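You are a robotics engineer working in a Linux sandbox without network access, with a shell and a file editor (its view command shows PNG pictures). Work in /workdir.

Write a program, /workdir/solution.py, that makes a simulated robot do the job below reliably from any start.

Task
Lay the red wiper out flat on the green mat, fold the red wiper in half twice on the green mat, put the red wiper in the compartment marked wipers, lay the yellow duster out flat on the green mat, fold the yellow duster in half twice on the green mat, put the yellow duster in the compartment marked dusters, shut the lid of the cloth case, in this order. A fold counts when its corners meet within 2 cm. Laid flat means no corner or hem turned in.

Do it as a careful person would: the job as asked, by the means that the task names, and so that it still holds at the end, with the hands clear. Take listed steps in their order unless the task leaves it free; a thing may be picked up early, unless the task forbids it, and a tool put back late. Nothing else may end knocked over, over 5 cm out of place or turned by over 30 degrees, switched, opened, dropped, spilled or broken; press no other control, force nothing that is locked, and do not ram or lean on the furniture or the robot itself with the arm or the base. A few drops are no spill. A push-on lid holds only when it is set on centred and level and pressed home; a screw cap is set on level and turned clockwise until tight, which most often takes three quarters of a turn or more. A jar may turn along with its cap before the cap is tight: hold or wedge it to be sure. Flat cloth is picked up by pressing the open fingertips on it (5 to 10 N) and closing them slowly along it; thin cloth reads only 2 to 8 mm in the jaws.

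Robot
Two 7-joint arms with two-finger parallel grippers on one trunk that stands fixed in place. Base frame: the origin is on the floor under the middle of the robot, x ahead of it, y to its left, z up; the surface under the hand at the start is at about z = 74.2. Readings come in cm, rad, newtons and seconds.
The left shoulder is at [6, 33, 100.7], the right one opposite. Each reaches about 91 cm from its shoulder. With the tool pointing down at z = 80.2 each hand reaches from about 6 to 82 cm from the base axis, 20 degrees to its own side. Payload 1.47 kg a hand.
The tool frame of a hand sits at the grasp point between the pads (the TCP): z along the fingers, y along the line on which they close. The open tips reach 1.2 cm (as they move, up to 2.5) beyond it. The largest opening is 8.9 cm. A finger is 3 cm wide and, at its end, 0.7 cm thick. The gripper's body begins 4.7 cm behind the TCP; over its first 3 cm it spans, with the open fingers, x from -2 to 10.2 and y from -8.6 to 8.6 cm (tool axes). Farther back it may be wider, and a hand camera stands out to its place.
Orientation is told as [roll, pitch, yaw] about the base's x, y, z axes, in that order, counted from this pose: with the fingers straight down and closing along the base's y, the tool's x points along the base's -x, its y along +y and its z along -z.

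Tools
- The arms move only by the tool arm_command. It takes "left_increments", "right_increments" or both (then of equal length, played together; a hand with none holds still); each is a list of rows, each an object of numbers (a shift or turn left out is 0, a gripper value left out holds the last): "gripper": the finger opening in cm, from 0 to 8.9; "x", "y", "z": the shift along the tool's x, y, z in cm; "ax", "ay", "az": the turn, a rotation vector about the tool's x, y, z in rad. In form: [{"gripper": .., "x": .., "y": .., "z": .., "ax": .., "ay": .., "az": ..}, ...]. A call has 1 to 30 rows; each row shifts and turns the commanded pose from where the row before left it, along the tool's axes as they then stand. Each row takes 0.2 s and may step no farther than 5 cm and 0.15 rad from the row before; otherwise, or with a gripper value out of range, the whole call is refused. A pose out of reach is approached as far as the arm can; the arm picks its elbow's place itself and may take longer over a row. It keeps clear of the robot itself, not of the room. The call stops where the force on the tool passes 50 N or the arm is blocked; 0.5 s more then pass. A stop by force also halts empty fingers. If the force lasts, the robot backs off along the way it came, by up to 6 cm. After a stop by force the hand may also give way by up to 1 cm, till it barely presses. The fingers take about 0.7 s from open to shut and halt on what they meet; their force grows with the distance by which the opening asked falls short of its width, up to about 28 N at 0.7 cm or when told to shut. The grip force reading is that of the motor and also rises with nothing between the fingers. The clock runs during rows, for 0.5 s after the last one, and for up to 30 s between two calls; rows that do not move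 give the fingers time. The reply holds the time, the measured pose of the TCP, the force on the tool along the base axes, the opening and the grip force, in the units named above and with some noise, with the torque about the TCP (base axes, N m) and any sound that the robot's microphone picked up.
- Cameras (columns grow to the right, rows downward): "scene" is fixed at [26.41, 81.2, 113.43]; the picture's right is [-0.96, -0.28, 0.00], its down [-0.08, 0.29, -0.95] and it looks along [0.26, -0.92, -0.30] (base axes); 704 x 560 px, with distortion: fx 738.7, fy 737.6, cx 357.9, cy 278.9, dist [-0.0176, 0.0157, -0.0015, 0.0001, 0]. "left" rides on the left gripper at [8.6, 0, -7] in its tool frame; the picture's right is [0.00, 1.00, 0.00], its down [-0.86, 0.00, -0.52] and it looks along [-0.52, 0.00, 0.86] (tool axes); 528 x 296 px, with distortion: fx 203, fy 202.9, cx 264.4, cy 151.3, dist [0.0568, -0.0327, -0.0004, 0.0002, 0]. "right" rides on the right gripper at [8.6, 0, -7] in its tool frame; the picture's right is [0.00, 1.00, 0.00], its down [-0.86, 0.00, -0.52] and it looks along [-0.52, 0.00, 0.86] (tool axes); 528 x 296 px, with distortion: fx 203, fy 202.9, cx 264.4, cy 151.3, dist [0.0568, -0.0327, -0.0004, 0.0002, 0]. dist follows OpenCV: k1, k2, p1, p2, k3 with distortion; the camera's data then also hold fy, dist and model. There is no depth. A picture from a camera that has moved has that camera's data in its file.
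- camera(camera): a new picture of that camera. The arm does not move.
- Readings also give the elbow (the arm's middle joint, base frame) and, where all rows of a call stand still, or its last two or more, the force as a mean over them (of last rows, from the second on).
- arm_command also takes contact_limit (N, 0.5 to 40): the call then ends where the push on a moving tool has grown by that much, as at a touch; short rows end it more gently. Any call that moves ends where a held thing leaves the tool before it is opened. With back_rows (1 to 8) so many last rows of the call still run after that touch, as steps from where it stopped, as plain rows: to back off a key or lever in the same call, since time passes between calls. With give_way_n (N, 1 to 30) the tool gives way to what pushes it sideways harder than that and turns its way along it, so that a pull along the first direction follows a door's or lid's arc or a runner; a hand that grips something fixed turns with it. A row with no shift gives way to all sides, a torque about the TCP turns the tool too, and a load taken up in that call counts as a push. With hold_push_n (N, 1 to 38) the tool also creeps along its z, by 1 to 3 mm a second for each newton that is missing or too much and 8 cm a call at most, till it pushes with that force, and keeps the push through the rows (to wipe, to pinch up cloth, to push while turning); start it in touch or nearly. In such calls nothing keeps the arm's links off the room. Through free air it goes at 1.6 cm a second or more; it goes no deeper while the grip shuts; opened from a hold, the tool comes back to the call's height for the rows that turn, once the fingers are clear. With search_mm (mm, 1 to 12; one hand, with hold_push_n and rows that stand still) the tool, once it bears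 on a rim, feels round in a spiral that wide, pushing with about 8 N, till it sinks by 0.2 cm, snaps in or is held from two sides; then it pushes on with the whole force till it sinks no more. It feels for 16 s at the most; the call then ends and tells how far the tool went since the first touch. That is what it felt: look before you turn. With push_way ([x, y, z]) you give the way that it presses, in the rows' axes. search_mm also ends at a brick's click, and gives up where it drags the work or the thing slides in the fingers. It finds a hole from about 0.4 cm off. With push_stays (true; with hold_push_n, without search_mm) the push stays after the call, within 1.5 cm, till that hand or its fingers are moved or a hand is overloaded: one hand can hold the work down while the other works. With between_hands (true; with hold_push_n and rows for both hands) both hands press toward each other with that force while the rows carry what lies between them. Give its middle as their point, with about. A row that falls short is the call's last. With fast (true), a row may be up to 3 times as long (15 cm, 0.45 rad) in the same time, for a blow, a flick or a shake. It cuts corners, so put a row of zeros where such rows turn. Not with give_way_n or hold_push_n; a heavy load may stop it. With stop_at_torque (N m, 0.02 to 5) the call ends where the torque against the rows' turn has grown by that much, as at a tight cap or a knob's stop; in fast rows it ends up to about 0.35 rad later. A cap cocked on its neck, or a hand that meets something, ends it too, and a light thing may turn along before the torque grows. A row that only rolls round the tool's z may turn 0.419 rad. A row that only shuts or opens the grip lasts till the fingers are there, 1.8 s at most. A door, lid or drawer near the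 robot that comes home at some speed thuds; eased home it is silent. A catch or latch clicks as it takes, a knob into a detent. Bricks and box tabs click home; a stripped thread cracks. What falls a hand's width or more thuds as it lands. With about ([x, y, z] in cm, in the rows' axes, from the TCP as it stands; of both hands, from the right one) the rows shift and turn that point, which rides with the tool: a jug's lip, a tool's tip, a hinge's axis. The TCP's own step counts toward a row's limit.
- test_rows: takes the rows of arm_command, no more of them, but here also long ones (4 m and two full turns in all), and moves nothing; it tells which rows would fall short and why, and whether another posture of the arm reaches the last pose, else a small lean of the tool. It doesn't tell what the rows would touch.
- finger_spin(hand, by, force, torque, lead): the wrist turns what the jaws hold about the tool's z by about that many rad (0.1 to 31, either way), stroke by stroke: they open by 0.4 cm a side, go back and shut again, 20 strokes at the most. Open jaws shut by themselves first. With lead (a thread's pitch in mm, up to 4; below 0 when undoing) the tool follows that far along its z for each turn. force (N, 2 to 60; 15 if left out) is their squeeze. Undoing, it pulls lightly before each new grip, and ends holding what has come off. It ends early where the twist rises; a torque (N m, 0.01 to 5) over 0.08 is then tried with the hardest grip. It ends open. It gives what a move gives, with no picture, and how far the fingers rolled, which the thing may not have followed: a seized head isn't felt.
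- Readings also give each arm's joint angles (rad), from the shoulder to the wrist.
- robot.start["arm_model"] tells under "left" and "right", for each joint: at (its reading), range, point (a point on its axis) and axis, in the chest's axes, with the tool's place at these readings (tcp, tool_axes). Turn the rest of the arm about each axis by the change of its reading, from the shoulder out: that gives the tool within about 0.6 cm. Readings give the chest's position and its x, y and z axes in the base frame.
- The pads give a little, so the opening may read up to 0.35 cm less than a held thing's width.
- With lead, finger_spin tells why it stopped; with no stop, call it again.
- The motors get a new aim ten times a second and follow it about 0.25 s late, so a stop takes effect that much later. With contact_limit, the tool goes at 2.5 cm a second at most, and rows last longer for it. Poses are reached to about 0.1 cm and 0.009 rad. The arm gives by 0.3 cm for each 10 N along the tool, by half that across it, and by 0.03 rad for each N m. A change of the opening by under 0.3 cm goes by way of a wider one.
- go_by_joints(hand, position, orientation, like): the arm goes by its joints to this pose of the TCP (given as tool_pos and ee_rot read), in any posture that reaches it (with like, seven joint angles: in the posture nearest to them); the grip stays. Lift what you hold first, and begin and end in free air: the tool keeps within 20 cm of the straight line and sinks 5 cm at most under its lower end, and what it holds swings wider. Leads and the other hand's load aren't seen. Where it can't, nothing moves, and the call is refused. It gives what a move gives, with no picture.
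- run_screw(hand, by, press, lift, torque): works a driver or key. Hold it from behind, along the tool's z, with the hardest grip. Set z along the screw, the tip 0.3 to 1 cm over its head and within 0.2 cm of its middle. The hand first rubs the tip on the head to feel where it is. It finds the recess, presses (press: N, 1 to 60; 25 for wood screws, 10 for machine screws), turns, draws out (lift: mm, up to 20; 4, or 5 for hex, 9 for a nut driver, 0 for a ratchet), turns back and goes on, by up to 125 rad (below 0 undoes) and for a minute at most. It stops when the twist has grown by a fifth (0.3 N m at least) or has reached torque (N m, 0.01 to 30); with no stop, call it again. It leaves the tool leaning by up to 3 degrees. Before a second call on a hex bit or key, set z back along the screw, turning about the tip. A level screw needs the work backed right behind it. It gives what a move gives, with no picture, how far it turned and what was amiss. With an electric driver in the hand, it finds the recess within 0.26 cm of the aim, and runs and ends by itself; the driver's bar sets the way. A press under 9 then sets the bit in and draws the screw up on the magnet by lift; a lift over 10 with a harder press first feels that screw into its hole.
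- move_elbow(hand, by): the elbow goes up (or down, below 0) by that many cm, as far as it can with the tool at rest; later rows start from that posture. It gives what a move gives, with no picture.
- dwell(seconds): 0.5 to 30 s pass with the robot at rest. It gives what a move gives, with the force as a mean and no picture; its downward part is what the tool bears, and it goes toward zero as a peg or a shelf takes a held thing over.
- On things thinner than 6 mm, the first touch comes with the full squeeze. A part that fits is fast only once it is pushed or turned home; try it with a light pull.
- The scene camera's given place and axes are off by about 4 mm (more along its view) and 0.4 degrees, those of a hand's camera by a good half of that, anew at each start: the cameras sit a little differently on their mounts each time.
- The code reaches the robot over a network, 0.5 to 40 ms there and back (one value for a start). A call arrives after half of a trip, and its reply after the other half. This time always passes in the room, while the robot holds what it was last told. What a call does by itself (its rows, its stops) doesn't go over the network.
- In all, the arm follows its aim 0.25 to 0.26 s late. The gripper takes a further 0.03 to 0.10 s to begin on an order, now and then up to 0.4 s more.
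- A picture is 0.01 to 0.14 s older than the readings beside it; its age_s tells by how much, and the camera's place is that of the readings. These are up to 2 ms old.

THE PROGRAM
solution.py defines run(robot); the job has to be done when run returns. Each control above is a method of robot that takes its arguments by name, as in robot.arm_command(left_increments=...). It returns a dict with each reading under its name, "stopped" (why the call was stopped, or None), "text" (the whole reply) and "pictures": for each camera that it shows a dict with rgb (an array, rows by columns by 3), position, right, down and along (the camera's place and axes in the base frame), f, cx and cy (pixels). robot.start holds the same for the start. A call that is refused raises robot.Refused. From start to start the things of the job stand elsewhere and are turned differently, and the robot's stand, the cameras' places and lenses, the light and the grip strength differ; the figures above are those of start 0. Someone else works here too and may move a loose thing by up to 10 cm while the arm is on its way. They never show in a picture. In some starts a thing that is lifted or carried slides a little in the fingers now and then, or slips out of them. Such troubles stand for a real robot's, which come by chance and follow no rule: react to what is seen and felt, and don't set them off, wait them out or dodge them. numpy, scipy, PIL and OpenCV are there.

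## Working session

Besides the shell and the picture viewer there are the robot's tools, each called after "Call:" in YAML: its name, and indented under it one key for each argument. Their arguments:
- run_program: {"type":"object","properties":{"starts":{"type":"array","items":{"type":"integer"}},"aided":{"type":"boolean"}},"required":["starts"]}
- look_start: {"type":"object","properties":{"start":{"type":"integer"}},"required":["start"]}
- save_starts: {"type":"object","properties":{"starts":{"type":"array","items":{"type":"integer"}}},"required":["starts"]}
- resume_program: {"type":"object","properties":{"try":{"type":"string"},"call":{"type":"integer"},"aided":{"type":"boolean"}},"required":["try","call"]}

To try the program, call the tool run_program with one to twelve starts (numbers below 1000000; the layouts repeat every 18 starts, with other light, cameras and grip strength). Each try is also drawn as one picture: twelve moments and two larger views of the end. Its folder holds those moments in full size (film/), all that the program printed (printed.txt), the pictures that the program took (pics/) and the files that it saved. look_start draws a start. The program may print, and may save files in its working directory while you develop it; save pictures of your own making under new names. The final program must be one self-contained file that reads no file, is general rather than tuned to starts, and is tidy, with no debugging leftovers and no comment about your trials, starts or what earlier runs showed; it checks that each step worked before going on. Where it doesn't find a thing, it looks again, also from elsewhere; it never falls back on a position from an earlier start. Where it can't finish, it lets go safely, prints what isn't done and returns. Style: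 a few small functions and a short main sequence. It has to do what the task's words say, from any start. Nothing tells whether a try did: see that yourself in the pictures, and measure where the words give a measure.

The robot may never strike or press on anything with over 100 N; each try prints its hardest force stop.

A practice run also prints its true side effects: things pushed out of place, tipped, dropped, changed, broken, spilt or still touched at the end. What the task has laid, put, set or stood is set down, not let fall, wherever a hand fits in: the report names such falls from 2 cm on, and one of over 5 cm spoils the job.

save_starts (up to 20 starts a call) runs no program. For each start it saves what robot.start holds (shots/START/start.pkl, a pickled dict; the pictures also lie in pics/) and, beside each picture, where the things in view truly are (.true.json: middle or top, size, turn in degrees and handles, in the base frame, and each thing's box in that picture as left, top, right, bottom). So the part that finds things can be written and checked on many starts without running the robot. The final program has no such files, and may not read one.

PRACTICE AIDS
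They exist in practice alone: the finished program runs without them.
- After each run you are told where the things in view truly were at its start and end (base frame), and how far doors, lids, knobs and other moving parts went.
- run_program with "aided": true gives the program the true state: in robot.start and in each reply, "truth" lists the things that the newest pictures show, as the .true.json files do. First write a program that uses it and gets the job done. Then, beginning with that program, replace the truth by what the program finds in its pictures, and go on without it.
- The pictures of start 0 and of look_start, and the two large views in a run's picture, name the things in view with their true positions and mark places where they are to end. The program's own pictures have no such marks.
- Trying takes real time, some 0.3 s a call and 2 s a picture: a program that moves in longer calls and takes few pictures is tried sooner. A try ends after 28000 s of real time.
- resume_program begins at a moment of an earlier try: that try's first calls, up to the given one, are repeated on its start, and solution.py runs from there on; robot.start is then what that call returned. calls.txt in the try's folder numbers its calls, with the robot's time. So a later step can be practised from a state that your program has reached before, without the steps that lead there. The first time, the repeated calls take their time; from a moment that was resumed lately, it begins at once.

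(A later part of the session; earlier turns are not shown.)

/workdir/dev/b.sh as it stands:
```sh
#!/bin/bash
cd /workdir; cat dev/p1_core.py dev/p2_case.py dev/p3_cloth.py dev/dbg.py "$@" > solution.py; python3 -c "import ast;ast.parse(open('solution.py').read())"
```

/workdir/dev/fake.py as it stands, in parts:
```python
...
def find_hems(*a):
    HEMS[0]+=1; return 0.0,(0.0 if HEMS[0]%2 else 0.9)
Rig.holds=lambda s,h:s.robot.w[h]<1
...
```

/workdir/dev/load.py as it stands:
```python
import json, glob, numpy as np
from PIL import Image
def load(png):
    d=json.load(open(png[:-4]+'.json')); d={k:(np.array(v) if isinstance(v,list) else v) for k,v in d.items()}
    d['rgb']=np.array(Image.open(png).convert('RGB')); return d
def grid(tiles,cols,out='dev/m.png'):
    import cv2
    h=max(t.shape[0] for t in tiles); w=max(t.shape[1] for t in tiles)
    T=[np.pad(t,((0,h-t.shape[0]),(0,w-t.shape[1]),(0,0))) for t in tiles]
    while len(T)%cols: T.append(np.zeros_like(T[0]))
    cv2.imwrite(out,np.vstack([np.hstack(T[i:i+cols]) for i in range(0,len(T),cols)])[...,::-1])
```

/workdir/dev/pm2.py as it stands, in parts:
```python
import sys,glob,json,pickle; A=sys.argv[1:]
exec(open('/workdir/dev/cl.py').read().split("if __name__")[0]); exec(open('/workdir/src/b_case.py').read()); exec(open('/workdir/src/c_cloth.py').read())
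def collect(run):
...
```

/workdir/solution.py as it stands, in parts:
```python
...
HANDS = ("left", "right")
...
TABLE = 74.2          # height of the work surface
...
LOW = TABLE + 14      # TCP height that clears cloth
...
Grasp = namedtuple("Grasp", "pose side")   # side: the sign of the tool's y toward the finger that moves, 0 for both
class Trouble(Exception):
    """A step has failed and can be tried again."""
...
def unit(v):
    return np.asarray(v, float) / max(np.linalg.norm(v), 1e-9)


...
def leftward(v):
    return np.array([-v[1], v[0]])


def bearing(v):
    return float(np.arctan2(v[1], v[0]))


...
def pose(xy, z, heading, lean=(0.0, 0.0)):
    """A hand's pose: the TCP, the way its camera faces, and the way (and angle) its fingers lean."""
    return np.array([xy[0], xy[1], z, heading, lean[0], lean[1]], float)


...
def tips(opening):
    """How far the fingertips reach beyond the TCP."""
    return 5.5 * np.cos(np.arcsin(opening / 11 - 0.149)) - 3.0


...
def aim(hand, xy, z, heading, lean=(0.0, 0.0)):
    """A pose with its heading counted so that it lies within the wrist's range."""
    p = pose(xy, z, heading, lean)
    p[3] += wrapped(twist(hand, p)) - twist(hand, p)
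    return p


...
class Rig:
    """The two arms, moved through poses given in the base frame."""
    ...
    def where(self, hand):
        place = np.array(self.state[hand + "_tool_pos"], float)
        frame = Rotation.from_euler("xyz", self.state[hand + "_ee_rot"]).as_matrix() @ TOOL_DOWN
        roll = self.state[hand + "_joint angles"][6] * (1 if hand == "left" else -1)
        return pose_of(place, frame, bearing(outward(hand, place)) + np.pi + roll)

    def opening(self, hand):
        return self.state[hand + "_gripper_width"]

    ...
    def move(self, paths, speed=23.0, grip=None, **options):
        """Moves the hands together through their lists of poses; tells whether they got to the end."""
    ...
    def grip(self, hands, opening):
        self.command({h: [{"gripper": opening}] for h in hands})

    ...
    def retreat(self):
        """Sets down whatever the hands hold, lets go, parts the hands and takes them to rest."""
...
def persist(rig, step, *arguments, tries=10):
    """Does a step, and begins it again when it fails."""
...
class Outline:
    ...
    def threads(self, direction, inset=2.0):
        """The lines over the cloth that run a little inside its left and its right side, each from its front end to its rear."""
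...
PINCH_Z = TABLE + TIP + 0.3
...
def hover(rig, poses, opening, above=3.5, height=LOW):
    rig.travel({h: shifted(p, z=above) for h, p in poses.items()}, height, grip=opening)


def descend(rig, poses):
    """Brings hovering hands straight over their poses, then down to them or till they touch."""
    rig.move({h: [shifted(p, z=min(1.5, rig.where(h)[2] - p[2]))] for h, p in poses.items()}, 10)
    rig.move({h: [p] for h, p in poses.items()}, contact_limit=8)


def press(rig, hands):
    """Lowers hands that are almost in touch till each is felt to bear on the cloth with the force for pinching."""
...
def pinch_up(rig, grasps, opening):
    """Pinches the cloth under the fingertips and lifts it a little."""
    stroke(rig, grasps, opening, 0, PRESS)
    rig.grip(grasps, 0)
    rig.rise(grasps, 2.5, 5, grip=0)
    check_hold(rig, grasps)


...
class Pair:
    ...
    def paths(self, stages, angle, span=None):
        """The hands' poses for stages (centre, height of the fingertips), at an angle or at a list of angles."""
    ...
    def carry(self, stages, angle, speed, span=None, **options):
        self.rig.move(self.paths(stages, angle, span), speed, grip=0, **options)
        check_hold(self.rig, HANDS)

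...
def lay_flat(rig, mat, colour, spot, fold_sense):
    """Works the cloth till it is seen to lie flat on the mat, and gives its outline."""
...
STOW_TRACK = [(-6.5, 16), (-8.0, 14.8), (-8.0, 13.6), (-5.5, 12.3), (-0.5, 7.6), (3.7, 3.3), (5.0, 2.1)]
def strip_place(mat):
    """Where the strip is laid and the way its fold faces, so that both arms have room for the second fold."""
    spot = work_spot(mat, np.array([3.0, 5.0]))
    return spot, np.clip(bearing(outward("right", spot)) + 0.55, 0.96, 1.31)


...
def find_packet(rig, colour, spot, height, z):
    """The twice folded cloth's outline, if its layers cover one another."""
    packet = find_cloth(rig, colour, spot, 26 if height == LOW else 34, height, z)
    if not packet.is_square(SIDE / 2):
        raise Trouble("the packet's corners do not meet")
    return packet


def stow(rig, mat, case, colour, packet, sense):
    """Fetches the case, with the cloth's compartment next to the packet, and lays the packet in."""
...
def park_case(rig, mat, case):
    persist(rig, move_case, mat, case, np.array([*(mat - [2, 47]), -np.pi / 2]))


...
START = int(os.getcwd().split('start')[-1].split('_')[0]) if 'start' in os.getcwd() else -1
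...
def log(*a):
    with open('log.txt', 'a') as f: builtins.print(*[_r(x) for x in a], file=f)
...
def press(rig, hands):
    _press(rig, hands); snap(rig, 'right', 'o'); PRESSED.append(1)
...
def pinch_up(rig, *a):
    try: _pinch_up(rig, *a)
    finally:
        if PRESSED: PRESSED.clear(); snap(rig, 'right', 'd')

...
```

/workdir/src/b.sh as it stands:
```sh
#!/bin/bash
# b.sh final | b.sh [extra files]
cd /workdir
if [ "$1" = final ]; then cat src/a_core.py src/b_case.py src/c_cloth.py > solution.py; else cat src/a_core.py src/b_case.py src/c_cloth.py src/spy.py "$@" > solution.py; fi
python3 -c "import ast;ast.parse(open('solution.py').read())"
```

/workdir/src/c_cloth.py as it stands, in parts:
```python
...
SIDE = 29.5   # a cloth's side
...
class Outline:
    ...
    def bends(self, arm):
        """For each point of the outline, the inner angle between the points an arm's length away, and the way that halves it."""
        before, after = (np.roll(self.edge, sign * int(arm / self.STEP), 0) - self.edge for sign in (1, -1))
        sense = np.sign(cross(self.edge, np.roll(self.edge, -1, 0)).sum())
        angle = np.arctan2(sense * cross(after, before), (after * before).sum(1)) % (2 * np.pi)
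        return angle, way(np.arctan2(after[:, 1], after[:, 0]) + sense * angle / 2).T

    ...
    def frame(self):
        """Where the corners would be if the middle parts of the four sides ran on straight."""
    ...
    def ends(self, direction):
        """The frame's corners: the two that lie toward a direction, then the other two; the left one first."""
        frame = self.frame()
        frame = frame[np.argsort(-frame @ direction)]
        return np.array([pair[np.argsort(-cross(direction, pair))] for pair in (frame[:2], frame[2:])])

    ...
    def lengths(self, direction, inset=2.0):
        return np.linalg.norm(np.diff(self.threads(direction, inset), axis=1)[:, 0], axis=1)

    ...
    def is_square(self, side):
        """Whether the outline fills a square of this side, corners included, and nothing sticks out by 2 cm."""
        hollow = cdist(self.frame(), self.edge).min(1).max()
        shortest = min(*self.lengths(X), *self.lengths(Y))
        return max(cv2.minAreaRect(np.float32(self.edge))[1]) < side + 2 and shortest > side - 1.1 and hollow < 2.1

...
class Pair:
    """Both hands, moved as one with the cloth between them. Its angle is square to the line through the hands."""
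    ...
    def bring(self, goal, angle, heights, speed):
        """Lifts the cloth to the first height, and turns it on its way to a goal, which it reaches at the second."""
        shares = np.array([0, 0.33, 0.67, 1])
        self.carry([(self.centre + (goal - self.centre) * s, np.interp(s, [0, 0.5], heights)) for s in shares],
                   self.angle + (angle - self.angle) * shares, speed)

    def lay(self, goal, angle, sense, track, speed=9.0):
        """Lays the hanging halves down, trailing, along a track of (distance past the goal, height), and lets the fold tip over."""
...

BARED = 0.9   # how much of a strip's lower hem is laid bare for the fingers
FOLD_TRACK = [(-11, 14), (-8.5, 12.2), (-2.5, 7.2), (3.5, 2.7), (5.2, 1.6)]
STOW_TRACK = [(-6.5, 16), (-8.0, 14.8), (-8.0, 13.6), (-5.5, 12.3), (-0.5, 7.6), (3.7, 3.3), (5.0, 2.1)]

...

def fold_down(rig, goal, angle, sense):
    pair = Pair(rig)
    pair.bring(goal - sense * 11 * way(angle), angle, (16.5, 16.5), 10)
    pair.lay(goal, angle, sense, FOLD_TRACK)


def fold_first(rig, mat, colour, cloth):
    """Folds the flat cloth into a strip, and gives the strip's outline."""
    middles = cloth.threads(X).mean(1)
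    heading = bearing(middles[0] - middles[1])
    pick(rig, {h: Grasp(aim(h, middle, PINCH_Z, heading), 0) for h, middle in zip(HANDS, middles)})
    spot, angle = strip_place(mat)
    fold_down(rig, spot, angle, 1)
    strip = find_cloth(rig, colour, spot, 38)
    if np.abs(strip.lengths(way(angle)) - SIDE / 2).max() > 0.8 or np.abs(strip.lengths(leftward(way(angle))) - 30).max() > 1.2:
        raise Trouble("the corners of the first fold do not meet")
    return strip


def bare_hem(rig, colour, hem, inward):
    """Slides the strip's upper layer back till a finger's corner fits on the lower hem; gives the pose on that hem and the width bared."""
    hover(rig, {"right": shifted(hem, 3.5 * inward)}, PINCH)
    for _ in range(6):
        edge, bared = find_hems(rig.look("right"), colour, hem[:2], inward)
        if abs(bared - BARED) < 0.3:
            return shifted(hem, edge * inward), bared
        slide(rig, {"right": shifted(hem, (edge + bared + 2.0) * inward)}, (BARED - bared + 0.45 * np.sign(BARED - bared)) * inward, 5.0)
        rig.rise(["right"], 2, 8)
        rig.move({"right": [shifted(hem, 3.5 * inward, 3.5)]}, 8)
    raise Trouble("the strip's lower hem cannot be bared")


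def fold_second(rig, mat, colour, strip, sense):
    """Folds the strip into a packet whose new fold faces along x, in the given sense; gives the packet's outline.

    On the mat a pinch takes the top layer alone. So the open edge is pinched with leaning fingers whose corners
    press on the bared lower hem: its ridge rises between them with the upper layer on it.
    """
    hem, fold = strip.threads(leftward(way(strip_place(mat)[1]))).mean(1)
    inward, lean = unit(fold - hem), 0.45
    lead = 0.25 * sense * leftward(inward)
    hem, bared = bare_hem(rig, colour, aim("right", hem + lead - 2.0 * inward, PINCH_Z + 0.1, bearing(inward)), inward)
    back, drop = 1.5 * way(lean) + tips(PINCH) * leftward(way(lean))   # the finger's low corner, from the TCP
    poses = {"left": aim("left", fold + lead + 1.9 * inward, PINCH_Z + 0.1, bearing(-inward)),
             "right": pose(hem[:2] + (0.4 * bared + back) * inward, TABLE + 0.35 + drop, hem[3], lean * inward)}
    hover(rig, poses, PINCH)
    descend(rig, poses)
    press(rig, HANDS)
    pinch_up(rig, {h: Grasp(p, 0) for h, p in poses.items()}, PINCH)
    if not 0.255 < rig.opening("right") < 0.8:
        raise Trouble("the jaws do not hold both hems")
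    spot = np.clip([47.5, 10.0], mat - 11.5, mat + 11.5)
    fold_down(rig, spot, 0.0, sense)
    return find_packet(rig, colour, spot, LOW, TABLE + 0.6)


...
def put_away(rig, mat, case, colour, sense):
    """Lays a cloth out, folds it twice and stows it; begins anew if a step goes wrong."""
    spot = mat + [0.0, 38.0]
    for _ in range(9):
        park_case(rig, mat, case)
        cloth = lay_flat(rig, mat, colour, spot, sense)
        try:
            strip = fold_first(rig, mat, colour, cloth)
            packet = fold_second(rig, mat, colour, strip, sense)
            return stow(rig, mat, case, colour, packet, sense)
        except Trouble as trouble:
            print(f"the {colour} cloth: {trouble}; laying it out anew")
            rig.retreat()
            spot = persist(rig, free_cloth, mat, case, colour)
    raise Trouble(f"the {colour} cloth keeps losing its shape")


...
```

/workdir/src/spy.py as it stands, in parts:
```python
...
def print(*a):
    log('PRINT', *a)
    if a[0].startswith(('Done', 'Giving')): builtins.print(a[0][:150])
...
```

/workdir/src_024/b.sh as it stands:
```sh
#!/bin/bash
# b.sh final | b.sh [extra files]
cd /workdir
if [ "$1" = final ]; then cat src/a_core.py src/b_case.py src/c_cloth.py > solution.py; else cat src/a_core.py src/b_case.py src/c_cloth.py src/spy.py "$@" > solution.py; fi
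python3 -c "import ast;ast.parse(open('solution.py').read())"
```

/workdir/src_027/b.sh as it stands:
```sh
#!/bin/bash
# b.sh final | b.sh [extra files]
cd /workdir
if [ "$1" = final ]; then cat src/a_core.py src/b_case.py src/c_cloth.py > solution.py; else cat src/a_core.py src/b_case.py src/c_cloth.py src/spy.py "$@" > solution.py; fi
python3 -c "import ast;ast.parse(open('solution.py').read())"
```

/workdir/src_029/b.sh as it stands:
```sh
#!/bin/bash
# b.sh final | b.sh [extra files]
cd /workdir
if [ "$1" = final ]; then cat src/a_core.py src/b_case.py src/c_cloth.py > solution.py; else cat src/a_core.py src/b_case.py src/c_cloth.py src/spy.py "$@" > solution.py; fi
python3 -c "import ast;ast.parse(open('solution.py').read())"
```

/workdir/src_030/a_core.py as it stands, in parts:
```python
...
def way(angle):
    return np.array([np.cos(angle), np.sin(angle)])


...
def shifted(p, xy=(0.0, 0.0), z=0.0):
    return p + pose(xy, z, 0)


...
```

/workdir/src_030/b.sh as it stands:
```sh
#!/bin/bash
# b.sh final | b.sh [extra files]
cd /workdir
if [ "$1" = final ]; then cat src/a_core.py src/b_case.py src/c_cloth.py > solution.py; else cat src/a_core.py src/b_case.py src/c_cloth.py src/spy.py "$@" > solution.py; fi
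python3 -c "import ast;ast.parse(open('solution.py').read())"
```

```bash
cd /workdir; ls dev/*.pkl; cat > dev/corner3.py <<'E'
import sys
src=open('/workdir/dev/corner2.py').read().split("cv2.imwrite")[0]; exec(src)
for c in 'ry':
    for x in sorted([x for x in rows if x[0]==c],key=lambda x:-x[7])[:26]: print(c,x[1],'inset %.2f bared %.2f/%.2f margin %.2f'%(x[3],x[5],x[6],x[7]),x[8],x[9])
E
python3 dev/corner3.py 031
```

```text
dev/corner031.pkl
r 1025#579 inset 0.42 bared 1.15/1.58 margin 0.82 0.32 good
r 1014#214 inset 0.53 bared 0.80/1.30 margin 0.68 0.27 good
r 1013#559 inset 0.57 bared 0.85/1.28 margin 0.65 0.32 good
r 1013#1044 inset 0.57 bared 0.83/1.18 margin 0.58 0.29 good
r 1019#358 inset 0.60 bared 1.00/1.35 margin 0.55 0.36 good
r 1020#192 inset 0.82 bared 0.90/1.45 margin 0.50 0.29 good
r 1019#150 inset 0.52 bared 0.75/1.00 margin 0.45 0.25 jaws
r 1009#208 inset 1.02 bared 1.15/1.53 margin 0.45 0.34 good
r 1017#404 inset 0.65 bared 0.80/1.25 margin 0.40 0.34 good
r 1013#819 inset 0.68 bared 1.00/1.50 margin 0.38 0.29 pack
r 1017#288 inset 0.60 bared 0.70/1.00 margin 0.37 0.81 jaws
r 1017#217 inset 0.70 bared 0.70/1.02 margin 0.30 1.06 jaws
r 1010#186 inset 0.68 bared 0.80/0.98 margin 0.25 0.37 good
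r 1010#447 inset 0.83 bared 0.80/1.12 margin 0.25 0.24 jaws
r 1022#559 inset 1.00 bared 1.10/1.27 margin 0.23 0.36 good
r 1022#442 inset 0.75 bared 0.80/1.03 margin 0.22 0.28 pack
r 1008#315 inset 0.77 bared 0.80/1.02 margin 0.20 0.3 good
r 1015#198 inset 0.70 bared 0.65/0.93 margin 0.18 0.38 good
r 1010#516 inset 0.73 bared 0.80/1.07 margin 0.17 0.28 good
r 1025#487 inset 0.87 bared 0.75/1.02 margin 0.15 0.25 jaws
r 1024#231 inset 0.72 bared 0.70/0.87 margin 0.12 0.28 pack
r 1024#478 inset 0.78 bared 0.70/0.98 margin 0.10 0.32 good
r 1017#895 inset 1.02 bared 0.95/1.33 margin 0.10 0.36 good
r 1010#378 inset 0.73 bared 0.65/0.92 margin 0.08 0.22 jaws
r 1019#233 inset 0.60 bared 0.65/0.78 margin 0.03 0.26 pack
r 1013#317 inset 0.78 bared 0.65/0.82 margin -0.02 0.27 pack
y 1010#922 inset 0.67 bared 1.05/1.50 margin 0.80 0.34 good
y 1010#1241 inset 0.63 bared 1.15/1.60 margin 0.80 0.35 good
y 1008#874 inset 0.68 bared 1.05/1.42 margin 0.62 0.25 jaws
y 1014#464 inset 0.42 bared 0.86/1.18 margin 0.60 0.26 pack
y 1014#681 inset 0.43 bared 0.65/1.07 margin 0.55 0.37 good
y 1020#1261 inset 0.58 bared 0.85/1.15 margin 0.53 0.2 jaws
y 1013#1866 inset 0.50 bared 0.95/1.15 margin 0.52 0.29 pack
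y 1017#1789 inset 0.72 bared 0.90/1.27 margin 0.52 0.28 good
y 1008#1186 inset 0.65 bared 0.90/1.17 margin 0.50 0.3 good
y 1008#751 inset 0.62 bared 0.83/1.18 margin 0.48 0.17 jaws
y 1013#1587 inset 0.42 bared 0.65/1.00 margin 0.47 0.26 pack
y 1024#1142 inset 0.65 bared 0.80/1.12 margin 0.47 0.25 jaws
y 1024#1856 inset 0.92 bared 1.10/1.50 margin 0.45 0.39 good
y 1020#1350 inset 0.48 bared 0.80/1.02 margin 0.43 0.24 jaws
y 1017#1711 inset 0.65 bared 0.70/1.10 margin 0.42 0.24 jaws
y 1008#668 inset 0.58 bared 0.65/1.02 margin 0.42 0 stop
y 1017#1259 inset 0.63 bared 0.75/1.08 margin 0.42 0.28 pack
y 1017#1563 inset 0.60 bared 0.75/1.07 margin 0.37 0.16 jaws
y 1008#600 inset 0.90 bared 1.15/1.32 margin 0.33 0 stop
y 1009#483 inset 0.68 bared 0.75/1.03 margin 0.33 0.2 jaws
y 1017#1640 inset 0.55 bared 0.65/0.92 margin 0.33 0 stop
y 1020#728 inset 0.42 bared 0.65/0.78 margin 0.33 0.25 jaws
y 1020#1493 inset 0.75 bared 0.90/1.08 margin 0.30 0.27 good
y 1017#1478 inset 0.67 bared 0.85/1.13 margin 0.30 0.17 jaws
y 1025#1447 inset 0.82 bared 0.95/1.18 margin 0.28 0.31 good
y 1015#526 inset 0.80 bared 0.80/1.22 margin 0.28 0.29 good
```

```bash
cd /workdir; cat > dev/pm3.py <<'E'
import sys
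exec(open('/workdir/dev/pm2.py').read().split("if __name__=='__main__':")[0])
for id_,step,c,o,v,f,z in collect(A[0]):
    box=np.sort(cv2.minAreaRect(np.float32(o.edge))[1])
    if box[1]>17.6: continue
    ang=o.bends(0.75)[0]; sharp=o.edge[(ang==minimum_filter1d(ang,5,mode='wrap'))&(ang<2.3)]; sense=1 if c=='red' else -1
    sp=[]
    for p in o.ends(X)[0 if sense<0 else 1]:
        P=sharp[np.linalg.norm(sharp-p,axis=1)<4.8]; sp.append(cdist(P,P).max(initial=0))
    print(id_,c[0],'mat ' if step=='fold_second' else 'case','X',np.round(o.lengths(X),1),'Y',np.round(o.lengths(Y),1),'box',np.round(box,1),'sp',np.round(sp,1),'hol %.1f'%cdist(o.frame(),o.edge).min(1).max(),'OK' if o.is_square(SIDE/2) else '')
E
python3 dev/pm3.py 031; grep -h -A3 '>> fold_first' runs/031_start1009/log.txt | head -0; grep -h 'find_cloth area=4[0-9][0-9]' runs/031_start10{09,14,15}/log.txt | cut -c1-140 | head -14;  grep -h 'find_cloth area=8[5-9][0-9]' runs/031_start10{09,14,15}/log.txt | cut -c1-140 | tail -8
```

```text
1008#326 r mat  X [14.6 15.3] Y [15.  14.6] box [15.3 15.3] sp [1.4 0. ] hol 0.9 OK
1008#360 r case X [13.9 14.9] Y [14.9 14.8] box [15.4 15.5] sp [0. 0.] hol 1.0 OK
1008#959 y mat  X [14.5 15.5] Y [14.7 15.2] box [15.5 15.9] sp [0. 0.] hol 1.3 OK
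1008#995 y case X [14.6 14.8] Y [14.4 12.8] box [15.1 16.3] sp [0. 0.] hol 2.1 
1008#1197 y mat  X [15.5 15.7] Y [14.5 15.5] box [15.7 15.8] sp [3.2 0. ] hol 1.9 OK
1008#1233 y case X [15.2 15.1] Y [14.7 15.1] box [15.4 15.6] sp [2.6 0. ] hol 1.4 OK
1009#219 r mat  X [15.6 15.3] Y [15. 15.] box [15.  15.9] sp [0. 0.] hol 1.0 OK
1009#255 r case X [14.6 15.3] Y [14.9 15.2] box [15.3 15.6] sp [0. 0.] hol 1.5 OK
1009#563 y mat  X [14.9 15.2] Y [14.8 15.2] box [15.2 15.3] sp [0. 0.] hol 0.5 OK
1009#612 y case X [14.6 15.1] Y [14.8 14.8] box [15.1 15.2] sp [0. 0.] hol 0.6 OK
1010#197 r mat  X [14.7 15. ] Y [14.8 14.7] box [15.  15.1] sp [0. 0.] hol 0.4 OK
1010#233 r case X [14.8 15.8] Y [14.8 15.1] box [15.2 16.2] sp [0. 0.] hol 0.9 OK
1010#527 r mat  X [14.9 15.6] Y [15.  14.7] box [15.1 15.7] sp [0. 0.] hol 0.6 OK
1010#561 r case X [15.1 15.4] Y [15.  14.9] box [15.6 16.2] sp [0. 0.] hol 1.6 OK
1010#933 y mat  X [15.7 15.9] Y [14.4 14.9] box [15.6 15.8] sp [0. 0.] hol 1.2 OK
1010#968 y case X [15.  14.8] Y [14.8 15.7] box [15.5 16.7] sp [0. 0.] hol 1.2 OK
1010#1252 y mat  X [14.5 15.1] Y [14.7 15.7] box [15.4 15.7] sp [1.6 1.9] hol 1.6 OK
1010#1287 y case X [14.1 15.9] Y [15.  14.6] box [15.3 16.9] sp [0.  3.1] hol 2.0 
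1010#1746 y mat  X [15.8 14.9] Y [14.9 16.4] box [16.6 16.7] sp [2.4 0. ] hol 1.8 OK
1010#1781 y case X [14.8 14.9] Y [14.3 14.4] box [15.6 15.6] sp [0. 0.] hol 1.6 OK
1013#570 r mat  X [15.1 15.7] Y [14.8 14.7] box [14.8 16.1] sp [0. 0.] hol 0.8 OK
1013#1055 r mat  X [14.7 15. ] Y [14.7 15. ] box [15.3 15.5] sp [0. 0.] hol 0.8 OK
1013#1089 r case X [15.3 15.4] Y [14.5 15.1] box [15.4 15.9] sp [0. 0.] hol 1.4 OK
1013#2023 y mat  X [14.9 14.9] Y [14.8 16.5] box [15.7 16.6] sp [3.1 2.8] hol 1.7 OK
1013#2061 y case X [13.8 15.4] Y [14.4 16.4] box [15.4 16.6] sp [0. 0.] hol 2.3 
1014#225 r mat  X [14.8 15.5] Y [15.3 15.2] box [15.5 15.7] sp [0. 0.] hol 1.8 OK
1014#283 r case X [14.4 16. ] Y [15.1 15. ] box [15.4 16.2] sp [0. 0.] hol 1.2 OK
1014#475 y mat  X [15.2 15.6] Y [15.2 17.4] box [15.9 17.5] sp [0. 0.] hol 0.9 
1014#694 y mat  X [16.4 15.9] Y [15.2 15.6] box [15.8 16.5] sp [0. 0.] hol 0.6 OK
1014#730 y case X [15.9 15.6] Y [15.3 15.8] box [16.1 16.3] sp [0. 0.] hol 0.8 OK
1015#209 r mat  X [15.3 15.7] Y [15.5 14.6] box [15.7 15.7] sp [2.5 0. ] hol 1.1 OK
1015#243 r case X [15.3 15.3] Y [14.8 14.3] box [15.5 15.8] sp [0. 0.] hol 1.4 OK
1015#424 y mat  X [14.  15.4] Y [13.7 15.6] box [15.5 15.9] sp [0. 0.] hol 2.3 
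1015#537 y mat  X [14.8 15.3] Y [14.7 14.4] box [15.  15.4] sp [0. 0.] hol 1.4 OK
1015#574 y case X [15.3 15.9] Y [15.2 15. ] box [15.3 16. ] sp [0. 0.] hol 0.7 OK
1017#415 r mat  X [14.9 15.7] Y [15.2 14.7] box [15.3 15.8] sp [0. 0.] hol 1.6 OK
1017#449 r case X [14.5 16.9] Y [15.4 14.5] box [15.7 17. ] sp [0. 0.] hol 1.5 
1017#906 r mat  X [14.8 15. ] Y [15.6 15.2] box [15.2 15.8] sp [0. 0.] hol 0.9 OK
1017#942 r case X [14.  15.8] Y [15.4 14.8] box [15.6 15.8] sp [0. 0.] hol 1.3 OK
1017#1800 y mat  X [15.6 15.5] Y [15.2 15.2] box [15.5 15.9] sp [0. 0.] hol 1.2 OK
1017#1836 y case X [15.  16.1] Y [14.8 14.7] box [15.9 16.1] sp [4.5 2. ] hol 1.4 OK
1019#244 r mat  X [13.8 14.8] Y [16.1 15.6] box [17.4 17.5] sp [3.  5.4] hol 2.5 
1019#369 r mat  X [14.7 15. ] Y [14.7 14.5] box [14.9 15. ] sp [0. 0.] hol 0.7 OK
1019#405 r case X [14.9 14.9] Y [15.  14.8] box [15.1 15.5] sp [0. 0.] hol 0.7 OK
1019#1147 y mat  X [15.2 14.7] Y [14.7 14.7] box [15.5 15.6] sp [3.7 0. ] hol 1.1 OK
1019#1182 y case X [14.3 15.5] Y [14.9 14.6] box [15.3 15.6] sp [0. 0.] hol 1.1 OK
1020#203 r mat  X [14.7 14.5] Y [16.4 15. ] box [14.9 16.4] sp [2.8 0. ] hol 1.8 OK
1020#239 r case X [14.5 15.3] Y [15.7 15. ] box [15.6 15.9] sp [0. 0.] hol 1.7 OK
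1020#1504 y mat  X [15.  15.3] Y [14.5 14.7] box [14.9 15.4] sp [0. 0.] hol 0.8 OK
1020#1541 y case X [14.4 15.2] Y [14.4 14.8] box [15.1 15.5] sp [0. 0.] hol 1.1 OK
1022#570 r mat  X [14.8 15.2] Y [14.8 14.5] box [14.9 15.3] sp [0. 0.] hol 0.6 OK
1022#608 r case X [14.7 15.1] Y [15.2 14.7] box [15.2 15.5] sp [0. 0.] hol 0.9 OK
1022#1198 y mat  X [15.2 15.3] Y [14.6 14.8] box [15.3 16. ] sp [0.  3.9] hol 1.3 OK
1022#1233 y case X [14.3 14.4] Y [14.9 16. ] box [15.5 16.6] sp [0. 0.] hol 2.1 OK
1024#489 r mat  X [15.  14.3] Y [15.5 14.6] box [15.4 15.6] sp [0. 0.] hol 1.3 OK
1024#523 r case X [14.7 14.4] Y [15.6 14.8] box [15.1 15.6] sp [0. 0.] hol 1.1 OK
1024#1867 y mat  X [15.2 15.5] Y [14.7 14.6] box [15.3 15.9] sp [0. 0.] hol 1.1 OK
1024#1905 y case X [15.4 15.1] Y [14.8 15.4] box [15.3 15.8] sp [0. 0.] hol 0.9 OK
1025#590 r mat  X [14.6 14.4] Y [14.9 14.2] box [15.1 15.2] sp [2.3 0. ] hol 1.5 OK
1025#624 r case X [14.  14.5] Y [14.5 14.9] box [14.9 15.3] sp [0. 0.] hol 1.2 OK
1025#1458 y mat  X [14.8 15.3] Y [14.6 14.6] box [15.1 15.5] sp [0. 0.] hol 0.6 OK
1025#1494 y case X [14.2 15.2] Y [14.8 14.6] box [15.  15.5] sp [0. 0.] hol 0.7 OK
== find_cloth area=433 whole=True mid=[50.7, -4.66] short=0.1/15.1 size=[14.42, 14.75, 29.62, 29.59] blunt=0 flaw=15.08 skew=-0.33
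== find_cloth area=446 whole=True mid=[50.75, -4.28] short=-0.3/14.7 size=[14.79, 14.82, 30.3, 29.91] blunt=1 flaw=14.71 skew=-0.95
== find_cloth area=444 whole=True mid=[50.36, -4.89] short=-0.2/14.7 size=[14.77, 14.86, 30.06, 29.69] blunt=0 flaw=14.73 skew=-0.61
== find_cloth area=446 whole=True mid=[50.51, -4.81] short=-0.2/14.9 size=[14.76, 14.62, 30.38, 29.73] blunt=1 flaw=14.85 skew=-0.77
== find_cloth area=463 whole=True mid=[55.36, -9.61] short=-0.9/-0.9 size=[15.09, 15.13, 30.66, 30.78] blunt=0 flaw=-0.37 skew=-0.20
== find_cloth area=411 whole=True mid=[60.62, -3.29] short=29.5/13.2 size=[27.01, 24.75, 39.17, 18.2] blunt=2 flaw=29.50 skew=-3.76
== find_cloth area=465 whole=True mid=[55.3, -9.32] short=-0.8/-0.8 size=[15.23, 15.42, 30.35, 30.86] blunt=1 flaw=-0.31 skew=-1.67
== find_cloth area=467 whole=True mid=[55.17, -9.66] short=-0.9/-0.9 size=[15.31, 15.24, 30.86, 30.52] blunt=0 flaw=-0.37 skew=0.10
== find_cloth area=437 whole=True mid=[49.8, -2.7] short=0.2/14.9 size=[14.79, 14.62, 30.14, 29.31] blunt=0 flaw=14.90 skew=0.06
== find_cloth area=443 whole=True mid=[49.61, -2.19] short=-0.2/14.9 size=[14.57, 14.81, 29.79, 30.43] blunt=0 flaw=14.93 skew=-0.10
== find_cloth area=497 whole=True mid=[61.4, -2.8] short=16.4/7.2 size=[29.14, 32.21, 29.14, 32.21] blunt=1 flaw=16.39 skew=-10.94
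== find_cloth area=446 whole=True mid=[49.73, -2.5] short=-0.3/14.8 size=[14.65, 14.89, 30.23, 30.12] blunt=1 flaw=14.85 skew=-0.34
== find_cloth area=867 whole=True mid=[54.88, -9.12] short=1.0/0.3 size=[28.53, 30.24, 30.22, 29.35] blunt=1 flaw=0.96 skew=0.52
== find_cloth area=871 whole=True mid=[54.86, -9.05] short=0.9/0.3 size=[28.72, 30.25, 30.32, 29.44] blunt=1 flaw=0.88 skew=0.51
== find_cloth area=878 whole=True mid=[55.02, -9.4] short=0.7/-0.3 size=[29.36, 29.54, 30.98, 30.27] blunt=1 flaw=0.71 skew=-0.50
== find_cloth area=878 whole=True mid=[55.07, -9.39] short=0.7/-0.4 size=[29.47, 29.55, 30.97, 30.26] blunt=1 flaw=0.71 skew=-0.41
== find_cloth area=883 whole=True mid=[52.42, -9.22] short=0.8/-0.7 size=[30.06, 29.06, 30.34, 30.91] blunt=2 flaw=0.78 skew=0.64
== find_cloth area=894 whole=True mid=[52.58, -9.29] short=0.6/-0.7 size=[30.34, 30.07, 30.37, 30.3] blunt=0 flaw=0.88 skew=1.10
== find_cloth area=870 whole=True mid=[47.91, -1.77] short=0.0/0.4 size=[29.64, 29.71, 29.49, 29.03] blunt=0 flaw=0.44 skew=-0.52
== find_cloth area=874 whole=True mid=[46.95, -1.32] short=0.1/0.4 size=[29.7, 29.89, 29.97, 29.05] blunt=0 flaw=0.43 skew=0.54
```

```bash
cd /workdir; cat dev/acc.py; python3 dev/acc.py 031 C0
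```

```text
# acc.py RUN what: accepted cycles (those that ended put_away). what = P0 (on the mat) P2 (in case) C0 C-1
import sys; B=sys.argv[1:]; sys.argv=['x']
exec(open('/workdir/dev/cy.py').read().split("if __name__=='__main__':\n    S=")[0])
S=cycles(B[0]); acc=[]
for d in sorted(glob.glob(f'/workdir/runs/{B[0]}_*'),key=lambda d:int(d.split('start')[1])):
    st=d.split('start')[1]; cur=None; n=0
    for l in open(d+'/log.txt'):
        m=re.match(r'#(\d+) ',l)
        if m: n=m.group(1)
        if l.startswith('>> fold_first'): cur=f'{st}#{n}'
        if l.startswith('PRINT the') : cur=None
        if l.startswith(('>> put_away','>> shut_lid')) and cur: acc.append(cur); cur=None
T=[]
for s in S:
    if (s['id'] in acc) != (len(B)>2) and len(s['P'])>(2 if len(B)>2 and B[2]=='case' else 0):
        k=int(B[1][1:])
        if B[1][0]=='P': p,c,z=s['P'][k]; T.append(top(p,c,TABLE+(.6 if k==0 else 1.0),9.5,14,f"{s['id']} {z}",1.6))
        elif s['C']: p,c,z=s['C'][k]; T.append(top(p,c,z,4.4,30,f"{s['id']}",2.0))
grid(T,6,'/workdir/dev/m.png')
```

View /workdir/dev/m.png

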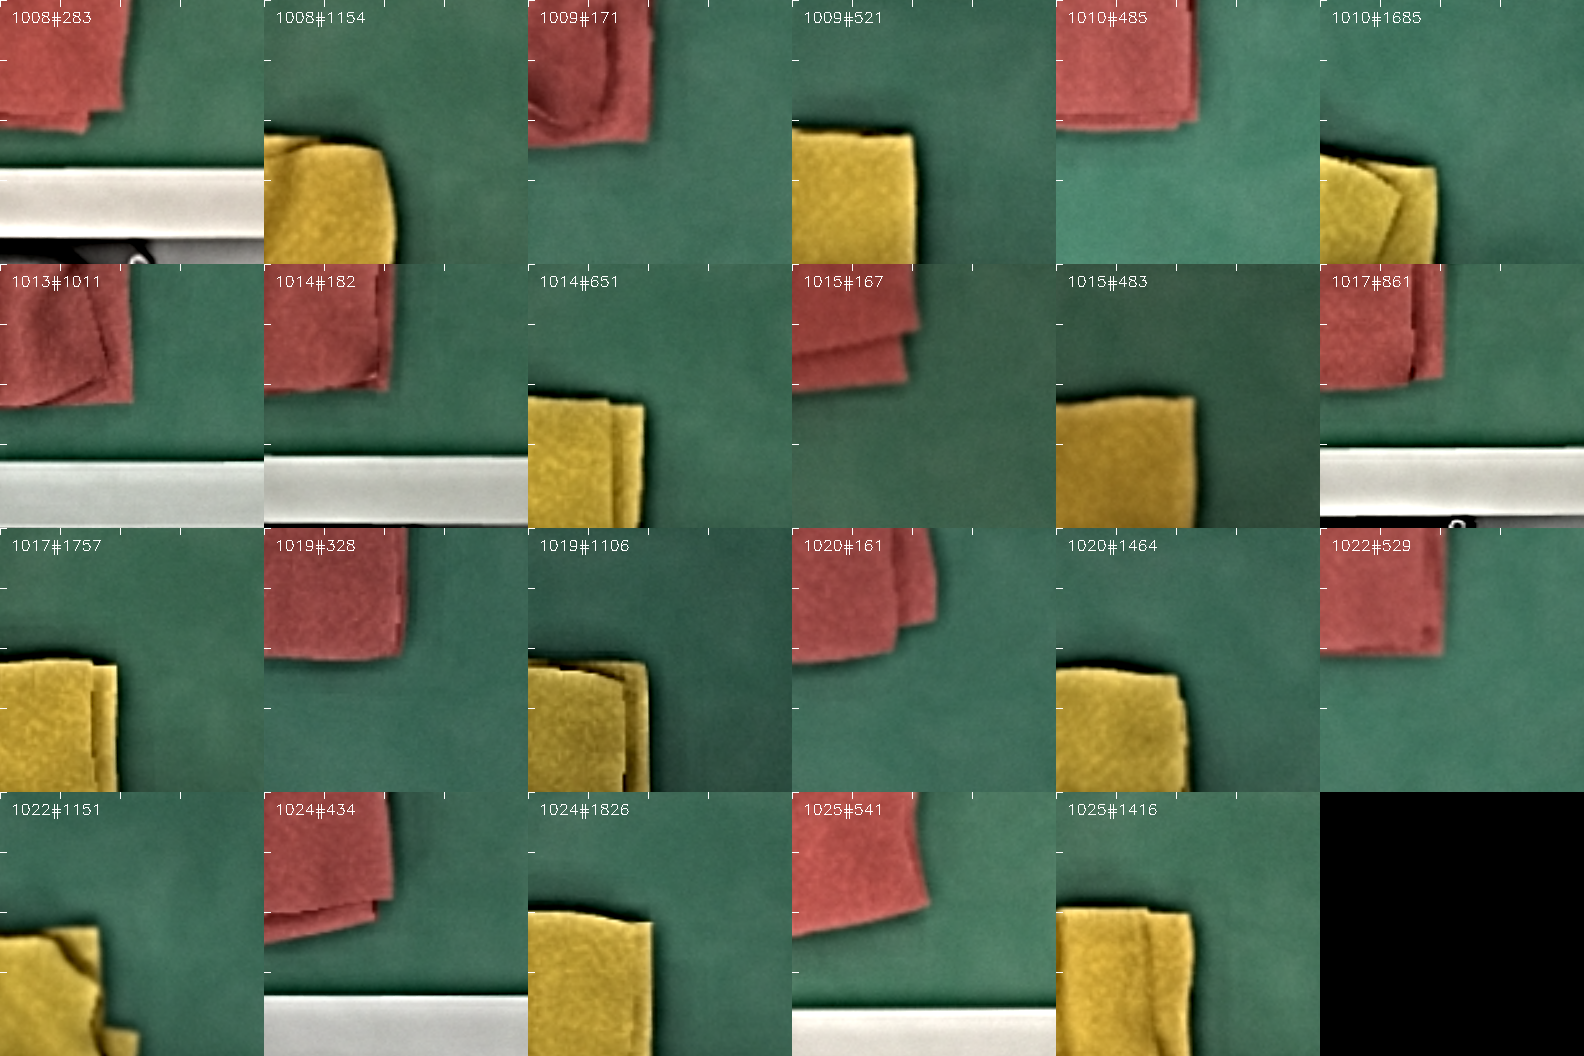

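```bash
cd /workdir; cat runs/031_*/log.txt | grep '^PRINT' | sed 's/(.*//; s/red\|yellow/C/' | sort | uniq -c | sort -rn | head -20; cat runs/031_*/log.txt | grep '^>> ' | sed 's/drag.*/drag/' | sort | uniq -c | sort -rn
```

```text
     81 PRINT laying out the C cloth: the cloth offers no second hold; going on
     37 PRINT the C cloth: the jaws do not hold both hems; laying it out anew
     23 PRINT the C cloth: the packet's corners do not meet; laying it out anew
     11 PRINT Done: both cloths are folded and in the shut case.
     10 PRINT laying out the C cloth: a move was stopped 
      9 PRINT move_case: a move was stopped 
      9 PRINT laying out the C cloth: a hand has no cloth; going on
      5 PRINT the C cloth: a move was stopped 
      3 PRINT the C cloth: the corners of the first fold do not meet; laying it out anew
      2 PRINT the C cloth: the packet does not lie within its compartment; laying it out anew
      1 PRINT laying out the C cloth: the left arm fell short; going on
    327 >> drag
    268 >> lay_out
    201 >> draw_out
    139 >> fold_down
     94 >> lay_flat
     93 >> fold_first
     88 >> fold_second
     81 >> carry_case
     41 >> iron
     30 >> take_packet
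     30 >> stow
     24 >> put_away
     12 >> calibrate
     11 >> swing_lid
     11 >> shut_lid
      7 >> fetch
```

```bash
cd /workdir; rm -rf src_031; cp -r src src_031; python3 - <<'E'
p='src/c_cloth.py'; s=open(p).read()
def rep(a,b):
    global s
    assert s.count(a)==1,(a,s.count(a)); s=s.replace(a,b)
rep('''BARED = 0.9   # how much of a strip's lower hem is laid bare for the fingers
FOLD_TRACK = [(-11, 14), (-8.5, 12.2), (-2.5, 7.2), (3.5, 2.7), (5.2, 1.6)]
''','''BARED = 1.15   # how much of a strip's lower hem is laid bare for the fingers
STRIP_TRACK = [(-11, 14), (-8.5, 12.2), (-2.5, 7.2), (3.5, 2.7), (5.2, 1.6)]
PACKET_TRACK = [(-15, 15), (-8, 11.3), (-2.5, 7), (3.5, 2.7), (5.2, 1.6)]
''')
rep('''def fold_down(rig, goal, angle, sense):
    pair = Pair(rig)
    pair.bring(goal - sense * 11 * way(angle), angle, (16.5, 16.5), 10)
    pair.lay(goal, angle, sense, FOLD_TRACK)
''','''def fold_down(rig, goal, angle, sense, track):
    pair = Pair(rig)
    pair.bring(goal + sense * track[0][0] * way(angle), angle, (16.5, 16.5), 10)
    pair.lay(goal, angle, sense, track)
''')
rep("fold_down(rig, spot, angle, 1)","fold_down(rig, spot, angle, 1, STRIP_TRACK)")
rep("fold_down(rig, spot, 0.0, sense)","fold_down(rig, spot, 0.0, sense, PACKET_TRACK)")
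rep("gives the pose on that hem and the width bared.","gives the pose on that hem's edge.")
rep('''        if abs(bared - BARED) < 0.3:
            return shifted(hem, edge * inward), bared
''','''        if abs(bared - BARED) < 0.25:
            return shifted(hem, edge * inward)
''')
rep("    hem, bared = bare_hem(","    hem = bare_hem(")
rep("(0.4 * bared + back) * inward","(0.1 + back) * inward")
rep("for _ in range(9):\n        park_case","for _ in range(24):\n        park_case")
open(p,'w').write(s)
E
sed -i "s/return 0.0,(0.0 if HEMS\[0\]%2 else 0.9)/return 0.0,(0.0 if HEMS[0]%2 else 1.15)/" dev/fake.py; python3 dev/fake.py; cat dev/cy.py | head -50
```

```text
(58.8, -14) 0 [41.9 62.3  2.1  7.5] [24.8 59.7  2.9  8.3] [27.3 62.1  2.8  3.3]
(58.8, -14) 1 [41.9 62.3  2.1  7.5] [28.9 59.8  2.8  8.3] [22.5 59.7  2.8  3.3]
(43.8, 11) 0 [27.3 62.3  2.4  7.3] [28.1 55.6  2.9  8.4] [32.4 62.4  2.6  3.3]
(43.8, 11) 1 [27.3 62.3  2.4  7.3] [30.3 56.   2.9  8.4] [25.5 53.5  2.7  3.3]
(43.8, -14) 0 [36.  59.5  2.1  6.9] [24.8 59.7  2.9  8.3] [27.1 61.9  2.8  3.3]
(43.8, -14) 1 [36.  59.5  2.1  6.9] [26.5 58.2  2.8  8.3] [22.2 59.5  2.8  3.3]
(48.8, -4) 0 [34.8 62.1  2.3  7.5] [29.2 56.2  2.9  8.4] [31.2 62.1  2.7  3.3]
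(48.8, -4) 1 [34.8 62.1  2.3  7.5] [31.5 55.   2.8  8.4] [24.5 52.8  2.7  3.3]
(53.8, 1) 0 [35.5 62.   2.3  7.5] [28.1 55.6  2.9  8.4] [32.4 62.4  2.6  3.3]
(53.8, 1) 1 [35.5 62.   2.3  7.5] [30.3 56.   2.8  8.4] [25.5 53.5  2.7  3.3]
# cy.py RUN what [filter...] : pictures per fold cycle. what: P (packet top views), C (close-ups of the tips), or snap letters
import sys,glob; A=sys.argv[1:]
exec(open('/workdir/dev/cl.py').read().split("if __name__")[0])
def cycles(run):
    S=[]
    for d in sorted(glob.glob(f'/workdir/runs/{run}_*'),key=lambda d:int(d.split('start')[1])):
        cur=None; st=d.split('start')[1]; prev=''; var=''; n=0; close=None; mount=np.zeros(6)
        for l in open(d+'/log.txt'):
            m=re.match(r'#(\d+) ',l)
            if m: n=m.group(1)
            m=re.match(r'#(\d+) pic (\S+)',l)
            if m:
                pic=f'{d}/{m.group(2)}'
                if cur and prev.startswith('SNAP'): cur['snap'].setdefault(prev.split()[1],[]).append(pic)
                if cur and close is not None: cur['C'].append((pic,)+close); close=None
                if cur and 'fs' in cur and not cur['snap'] and not cur['P']: cur['H'].append(pic)
            if l.startswith('VARIANT'): var=''.join(v for k,v in re.findall(r"'(\w+)': '?([\w.]+)",l) if k=='name').replace('after','A').replace('with','W')
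            if l.startswith('>> fold_first'): cur=dict(v=var,st=st,n=n,id=f'{st}#{n}',snap={},P=[],C=[],H=[],strip=None); S.append(cur)
            elif l.startswith(('>> lay_flat','FAILED','PRINT the')): cur=None
            elif cur is None: pass
            elif l.startswith('>> fold_second'): cur['fs']=1
            elif l.startswith('CLOSE'): close=(eval(re.search(r'\[.*\]',l).group(0)),float(l.split()[-1]))
            elif l.startswith('== find_cloth'):
                e=(pic,eval(re.search(r'mid=(\[.*?\])',l).group(1)),' '.join(f'{x:.1f}' for x in eval(re.search(r'size=(\[.*\])',l).group(1))))
                if 'fs' in cur: cur['P'].append(e)
                else: cur['strip']=e
            prev=l
    return S
if __name__=='__main__':
    S=[s for s in cycles(A[0]) if len(A)<3 or any(f==s['id'] or f==s['st'] or (not f[0].isdigit() and s['v'].startswith(f)) for f in A[2:])]; T=[]; w=A[1]
    if w[0]=='P':
        for s in S: T+=[top(p,c,TABLE+.6,9.5,14,f"{s['id']} {s['v']} {z}",1.6) for i,(p,c,z) in enumerate(s['P']) if str(i) in w or w=='P']
        grid(T,6,'/workdir/dev/m.png')
    elif w[0]=='C':
        for s in S: T+=[top(p,c,z,4,30,f"{s['id']} {s['v']} {i}",2.0) for i,(p,c,z) in enumerate(s['C']) if str(i) in w or w=='C']
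        grid(T,6,'/workdir/dev/m.png')
    else:
        for s in S:
            for k in w:
                p=(s['H'][-1:] if k=='H' else s['snap'].get(k,[]))[:1]
                im=np.uint8(load(p[0])['rgb'])[130:296,134:394].copy() if p else np.zeros((166,260,3),np.uint8)
                im=cv2.resize(im,None,fx=1.25,fy=1.25); cv2.putText(im,f"{s['id']} {s['v']} {k}",(5,15),0,.5,(255,255,255)); T.append(im)
        grid(T,len(w)*max(1,5//len(w)),'/workdir/dev/m.png')
```

```bash
cd /workdir; cat > dev/x10.py <<'E'

VARIANT = {}
class Late(Exception): pass
_lay_out = lay_out
def lay_out(rig, *a):
    if time.time() - rig.robot.t0 > 3250: raise Late()
    return _lay_out(rig, *a)
ORDER = [0, 1, 2, 3, 4, 7, 8, 9, 10, 13, 14, 15]
KINDS = [("Nn", 4.4), ("Ow", 5.6), ("Nw", 5.6), ("On", 4.4)]
COUNT = [ORDER.index(START) // 3 + ORDER.index(START) % 3 if START in ORDER else 0]
def scene(rig, name):
    time.sleep(0.2); log('SNAP', name); rig.robot.camera(camera='scene')
def _lay(self, goal, angle, sense, track, speed=9.0):
    ahead = sense * way(angle)
    if track is STRIP_TRACK:
        self.carry([(goal + past * ahead, height) for past, height in track], angle, speed)
    else:
        stow_ = track is STOW_TRACK
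        names = 'xyz' if stow_ else 'abc'
        k = 4 if stow_ else 2
        scene(self.rig, names[0]); log('HANG', self.rig.where('left'), self.rig.where('right'))
        self.carry([(goal + past * ahead, height) for past, height in track[:k]], angle, speed)
        scene(self.rig, names[1])
        self.carry([(goal + past * ahead, height) for past, height in track[k:k + 1]], angle, speed)
        if not stow_: scene(self.rig, names[2])
        self.carry([(goal + past * ahead, height) for past, height in track[k + 1:]], angle, speed)
    self.rig.grip(HANDS, 1.8)
    past, height = track[-1]
    self.rig.move(self.paths([(goal + (past + 2.2) * ahead, height + up) for up in (2.2, 10)], angle), 8)
Pair.lay = _lay
_fold_first = fold_first
def fold_first(*a):
    VARIANT.update(zip(("name", "opening"), KINDS[COUNT[0] % 4])); log('VARIANT', VARIANT)
    out = _fold_first(*a); COUNT[0] += 1
    return out
def fold_second(rig, mat, colour, strip, sense):
    log('>>', 'fold_second'); opening = VARIANT["opening"]
    hem, fold = strip.threads(leftward(way(strip_place(mat)[1]))).mean(1)
    inward, lean = unit(fold - hem), 0.45
    lead = 0.25 * sense * leftward(inward)
    hem = bare_hem(rig, colour, aim("right", hem + lead - 2.0 * inward, PINCH_Z + 0.1, bearing(inward)), inward)
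    back, drop = 1.5 * way(lean) + tips(opening) * leftward(way(lean))
    poses = {"left": aim("left", fold + lead + 1.9 * inward, PINCH_Z + 0.1, bearing(-inward)),
             "right": pose(hem[:2] + (0.1 + back) * inward, TABLE + 0.35 + drop, hem[3], lean * inward)}
    hover(rig, poses, opening)
    descend(rig, poses)
    press(rig, HANDS)
    pinch_up(rig, {h: Grasp(p, 0) for h, p in poses.items()}, opening)
    if not 0.235 < rig.opening("right") < 0.8:
        raise Trouble("the jaws do not hold both hems")
    spot = np.clip([47.5, 10.0], mat - 11.5, mat + 11.5)
    fold_down(rig, spot, 0.0, sense, PACKET_TRACK if VARIANT["name"][0] == "N" else list(STRIP_TRACK))
    return find_packet(rig, colour, spot, LOW, TABLE + 0.6)
def experiment(robot):
    rig = Rig(robot)
    rig.retreat()
    mat, home = persist(rig, survey)
    case = home.copy()
    colour, sense = ("red", 1) if ORDER.index(START) % 3 == 0 else ("yellow", -1)
    park_case(rig, mat, case)
    persist(rig, calibrate, mat)
    spot = mat + [0.0, 38.0]
    with suppress(Late):
        while time.time() - rig.robot.t0 < 3100:
            park_case(rig, mat, case)
            cloth = lay_flat(rig, mat, colour, spot, sense)
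            try:
                strip = fold_first(rig, mat, colour, cloth)
                packet = fold_second(rig, mat, colour, strip, sense)
                if COUNT[0] % 2 or time.time() - rig.robot.t0 > 2800:
                    stow(rig, mat, case, colour, packet, sense); log('PRINT the stowed')
                else: log('>> stow skipped'); log('PRINT the mat only')
            except Trouble as trouble:
                print(f"the {colour} cloth: {trouble}; laying it out anew")
            if time.time() - rig.robot.t0 > 3100: break
            rig.retreat()
            spot = persist(rig, free_cloth, mat, case, colour)
E
src/b.sh dev/x10.py; python3 -m pyflakes solution.py 2>/dev/null | head; grep -n "def _init\|_init(self" solution.py | head -3
```

```text
1262:def _rig_init(self, robot):
1264:    RIG = self; _init(self, Spy(robot))
```

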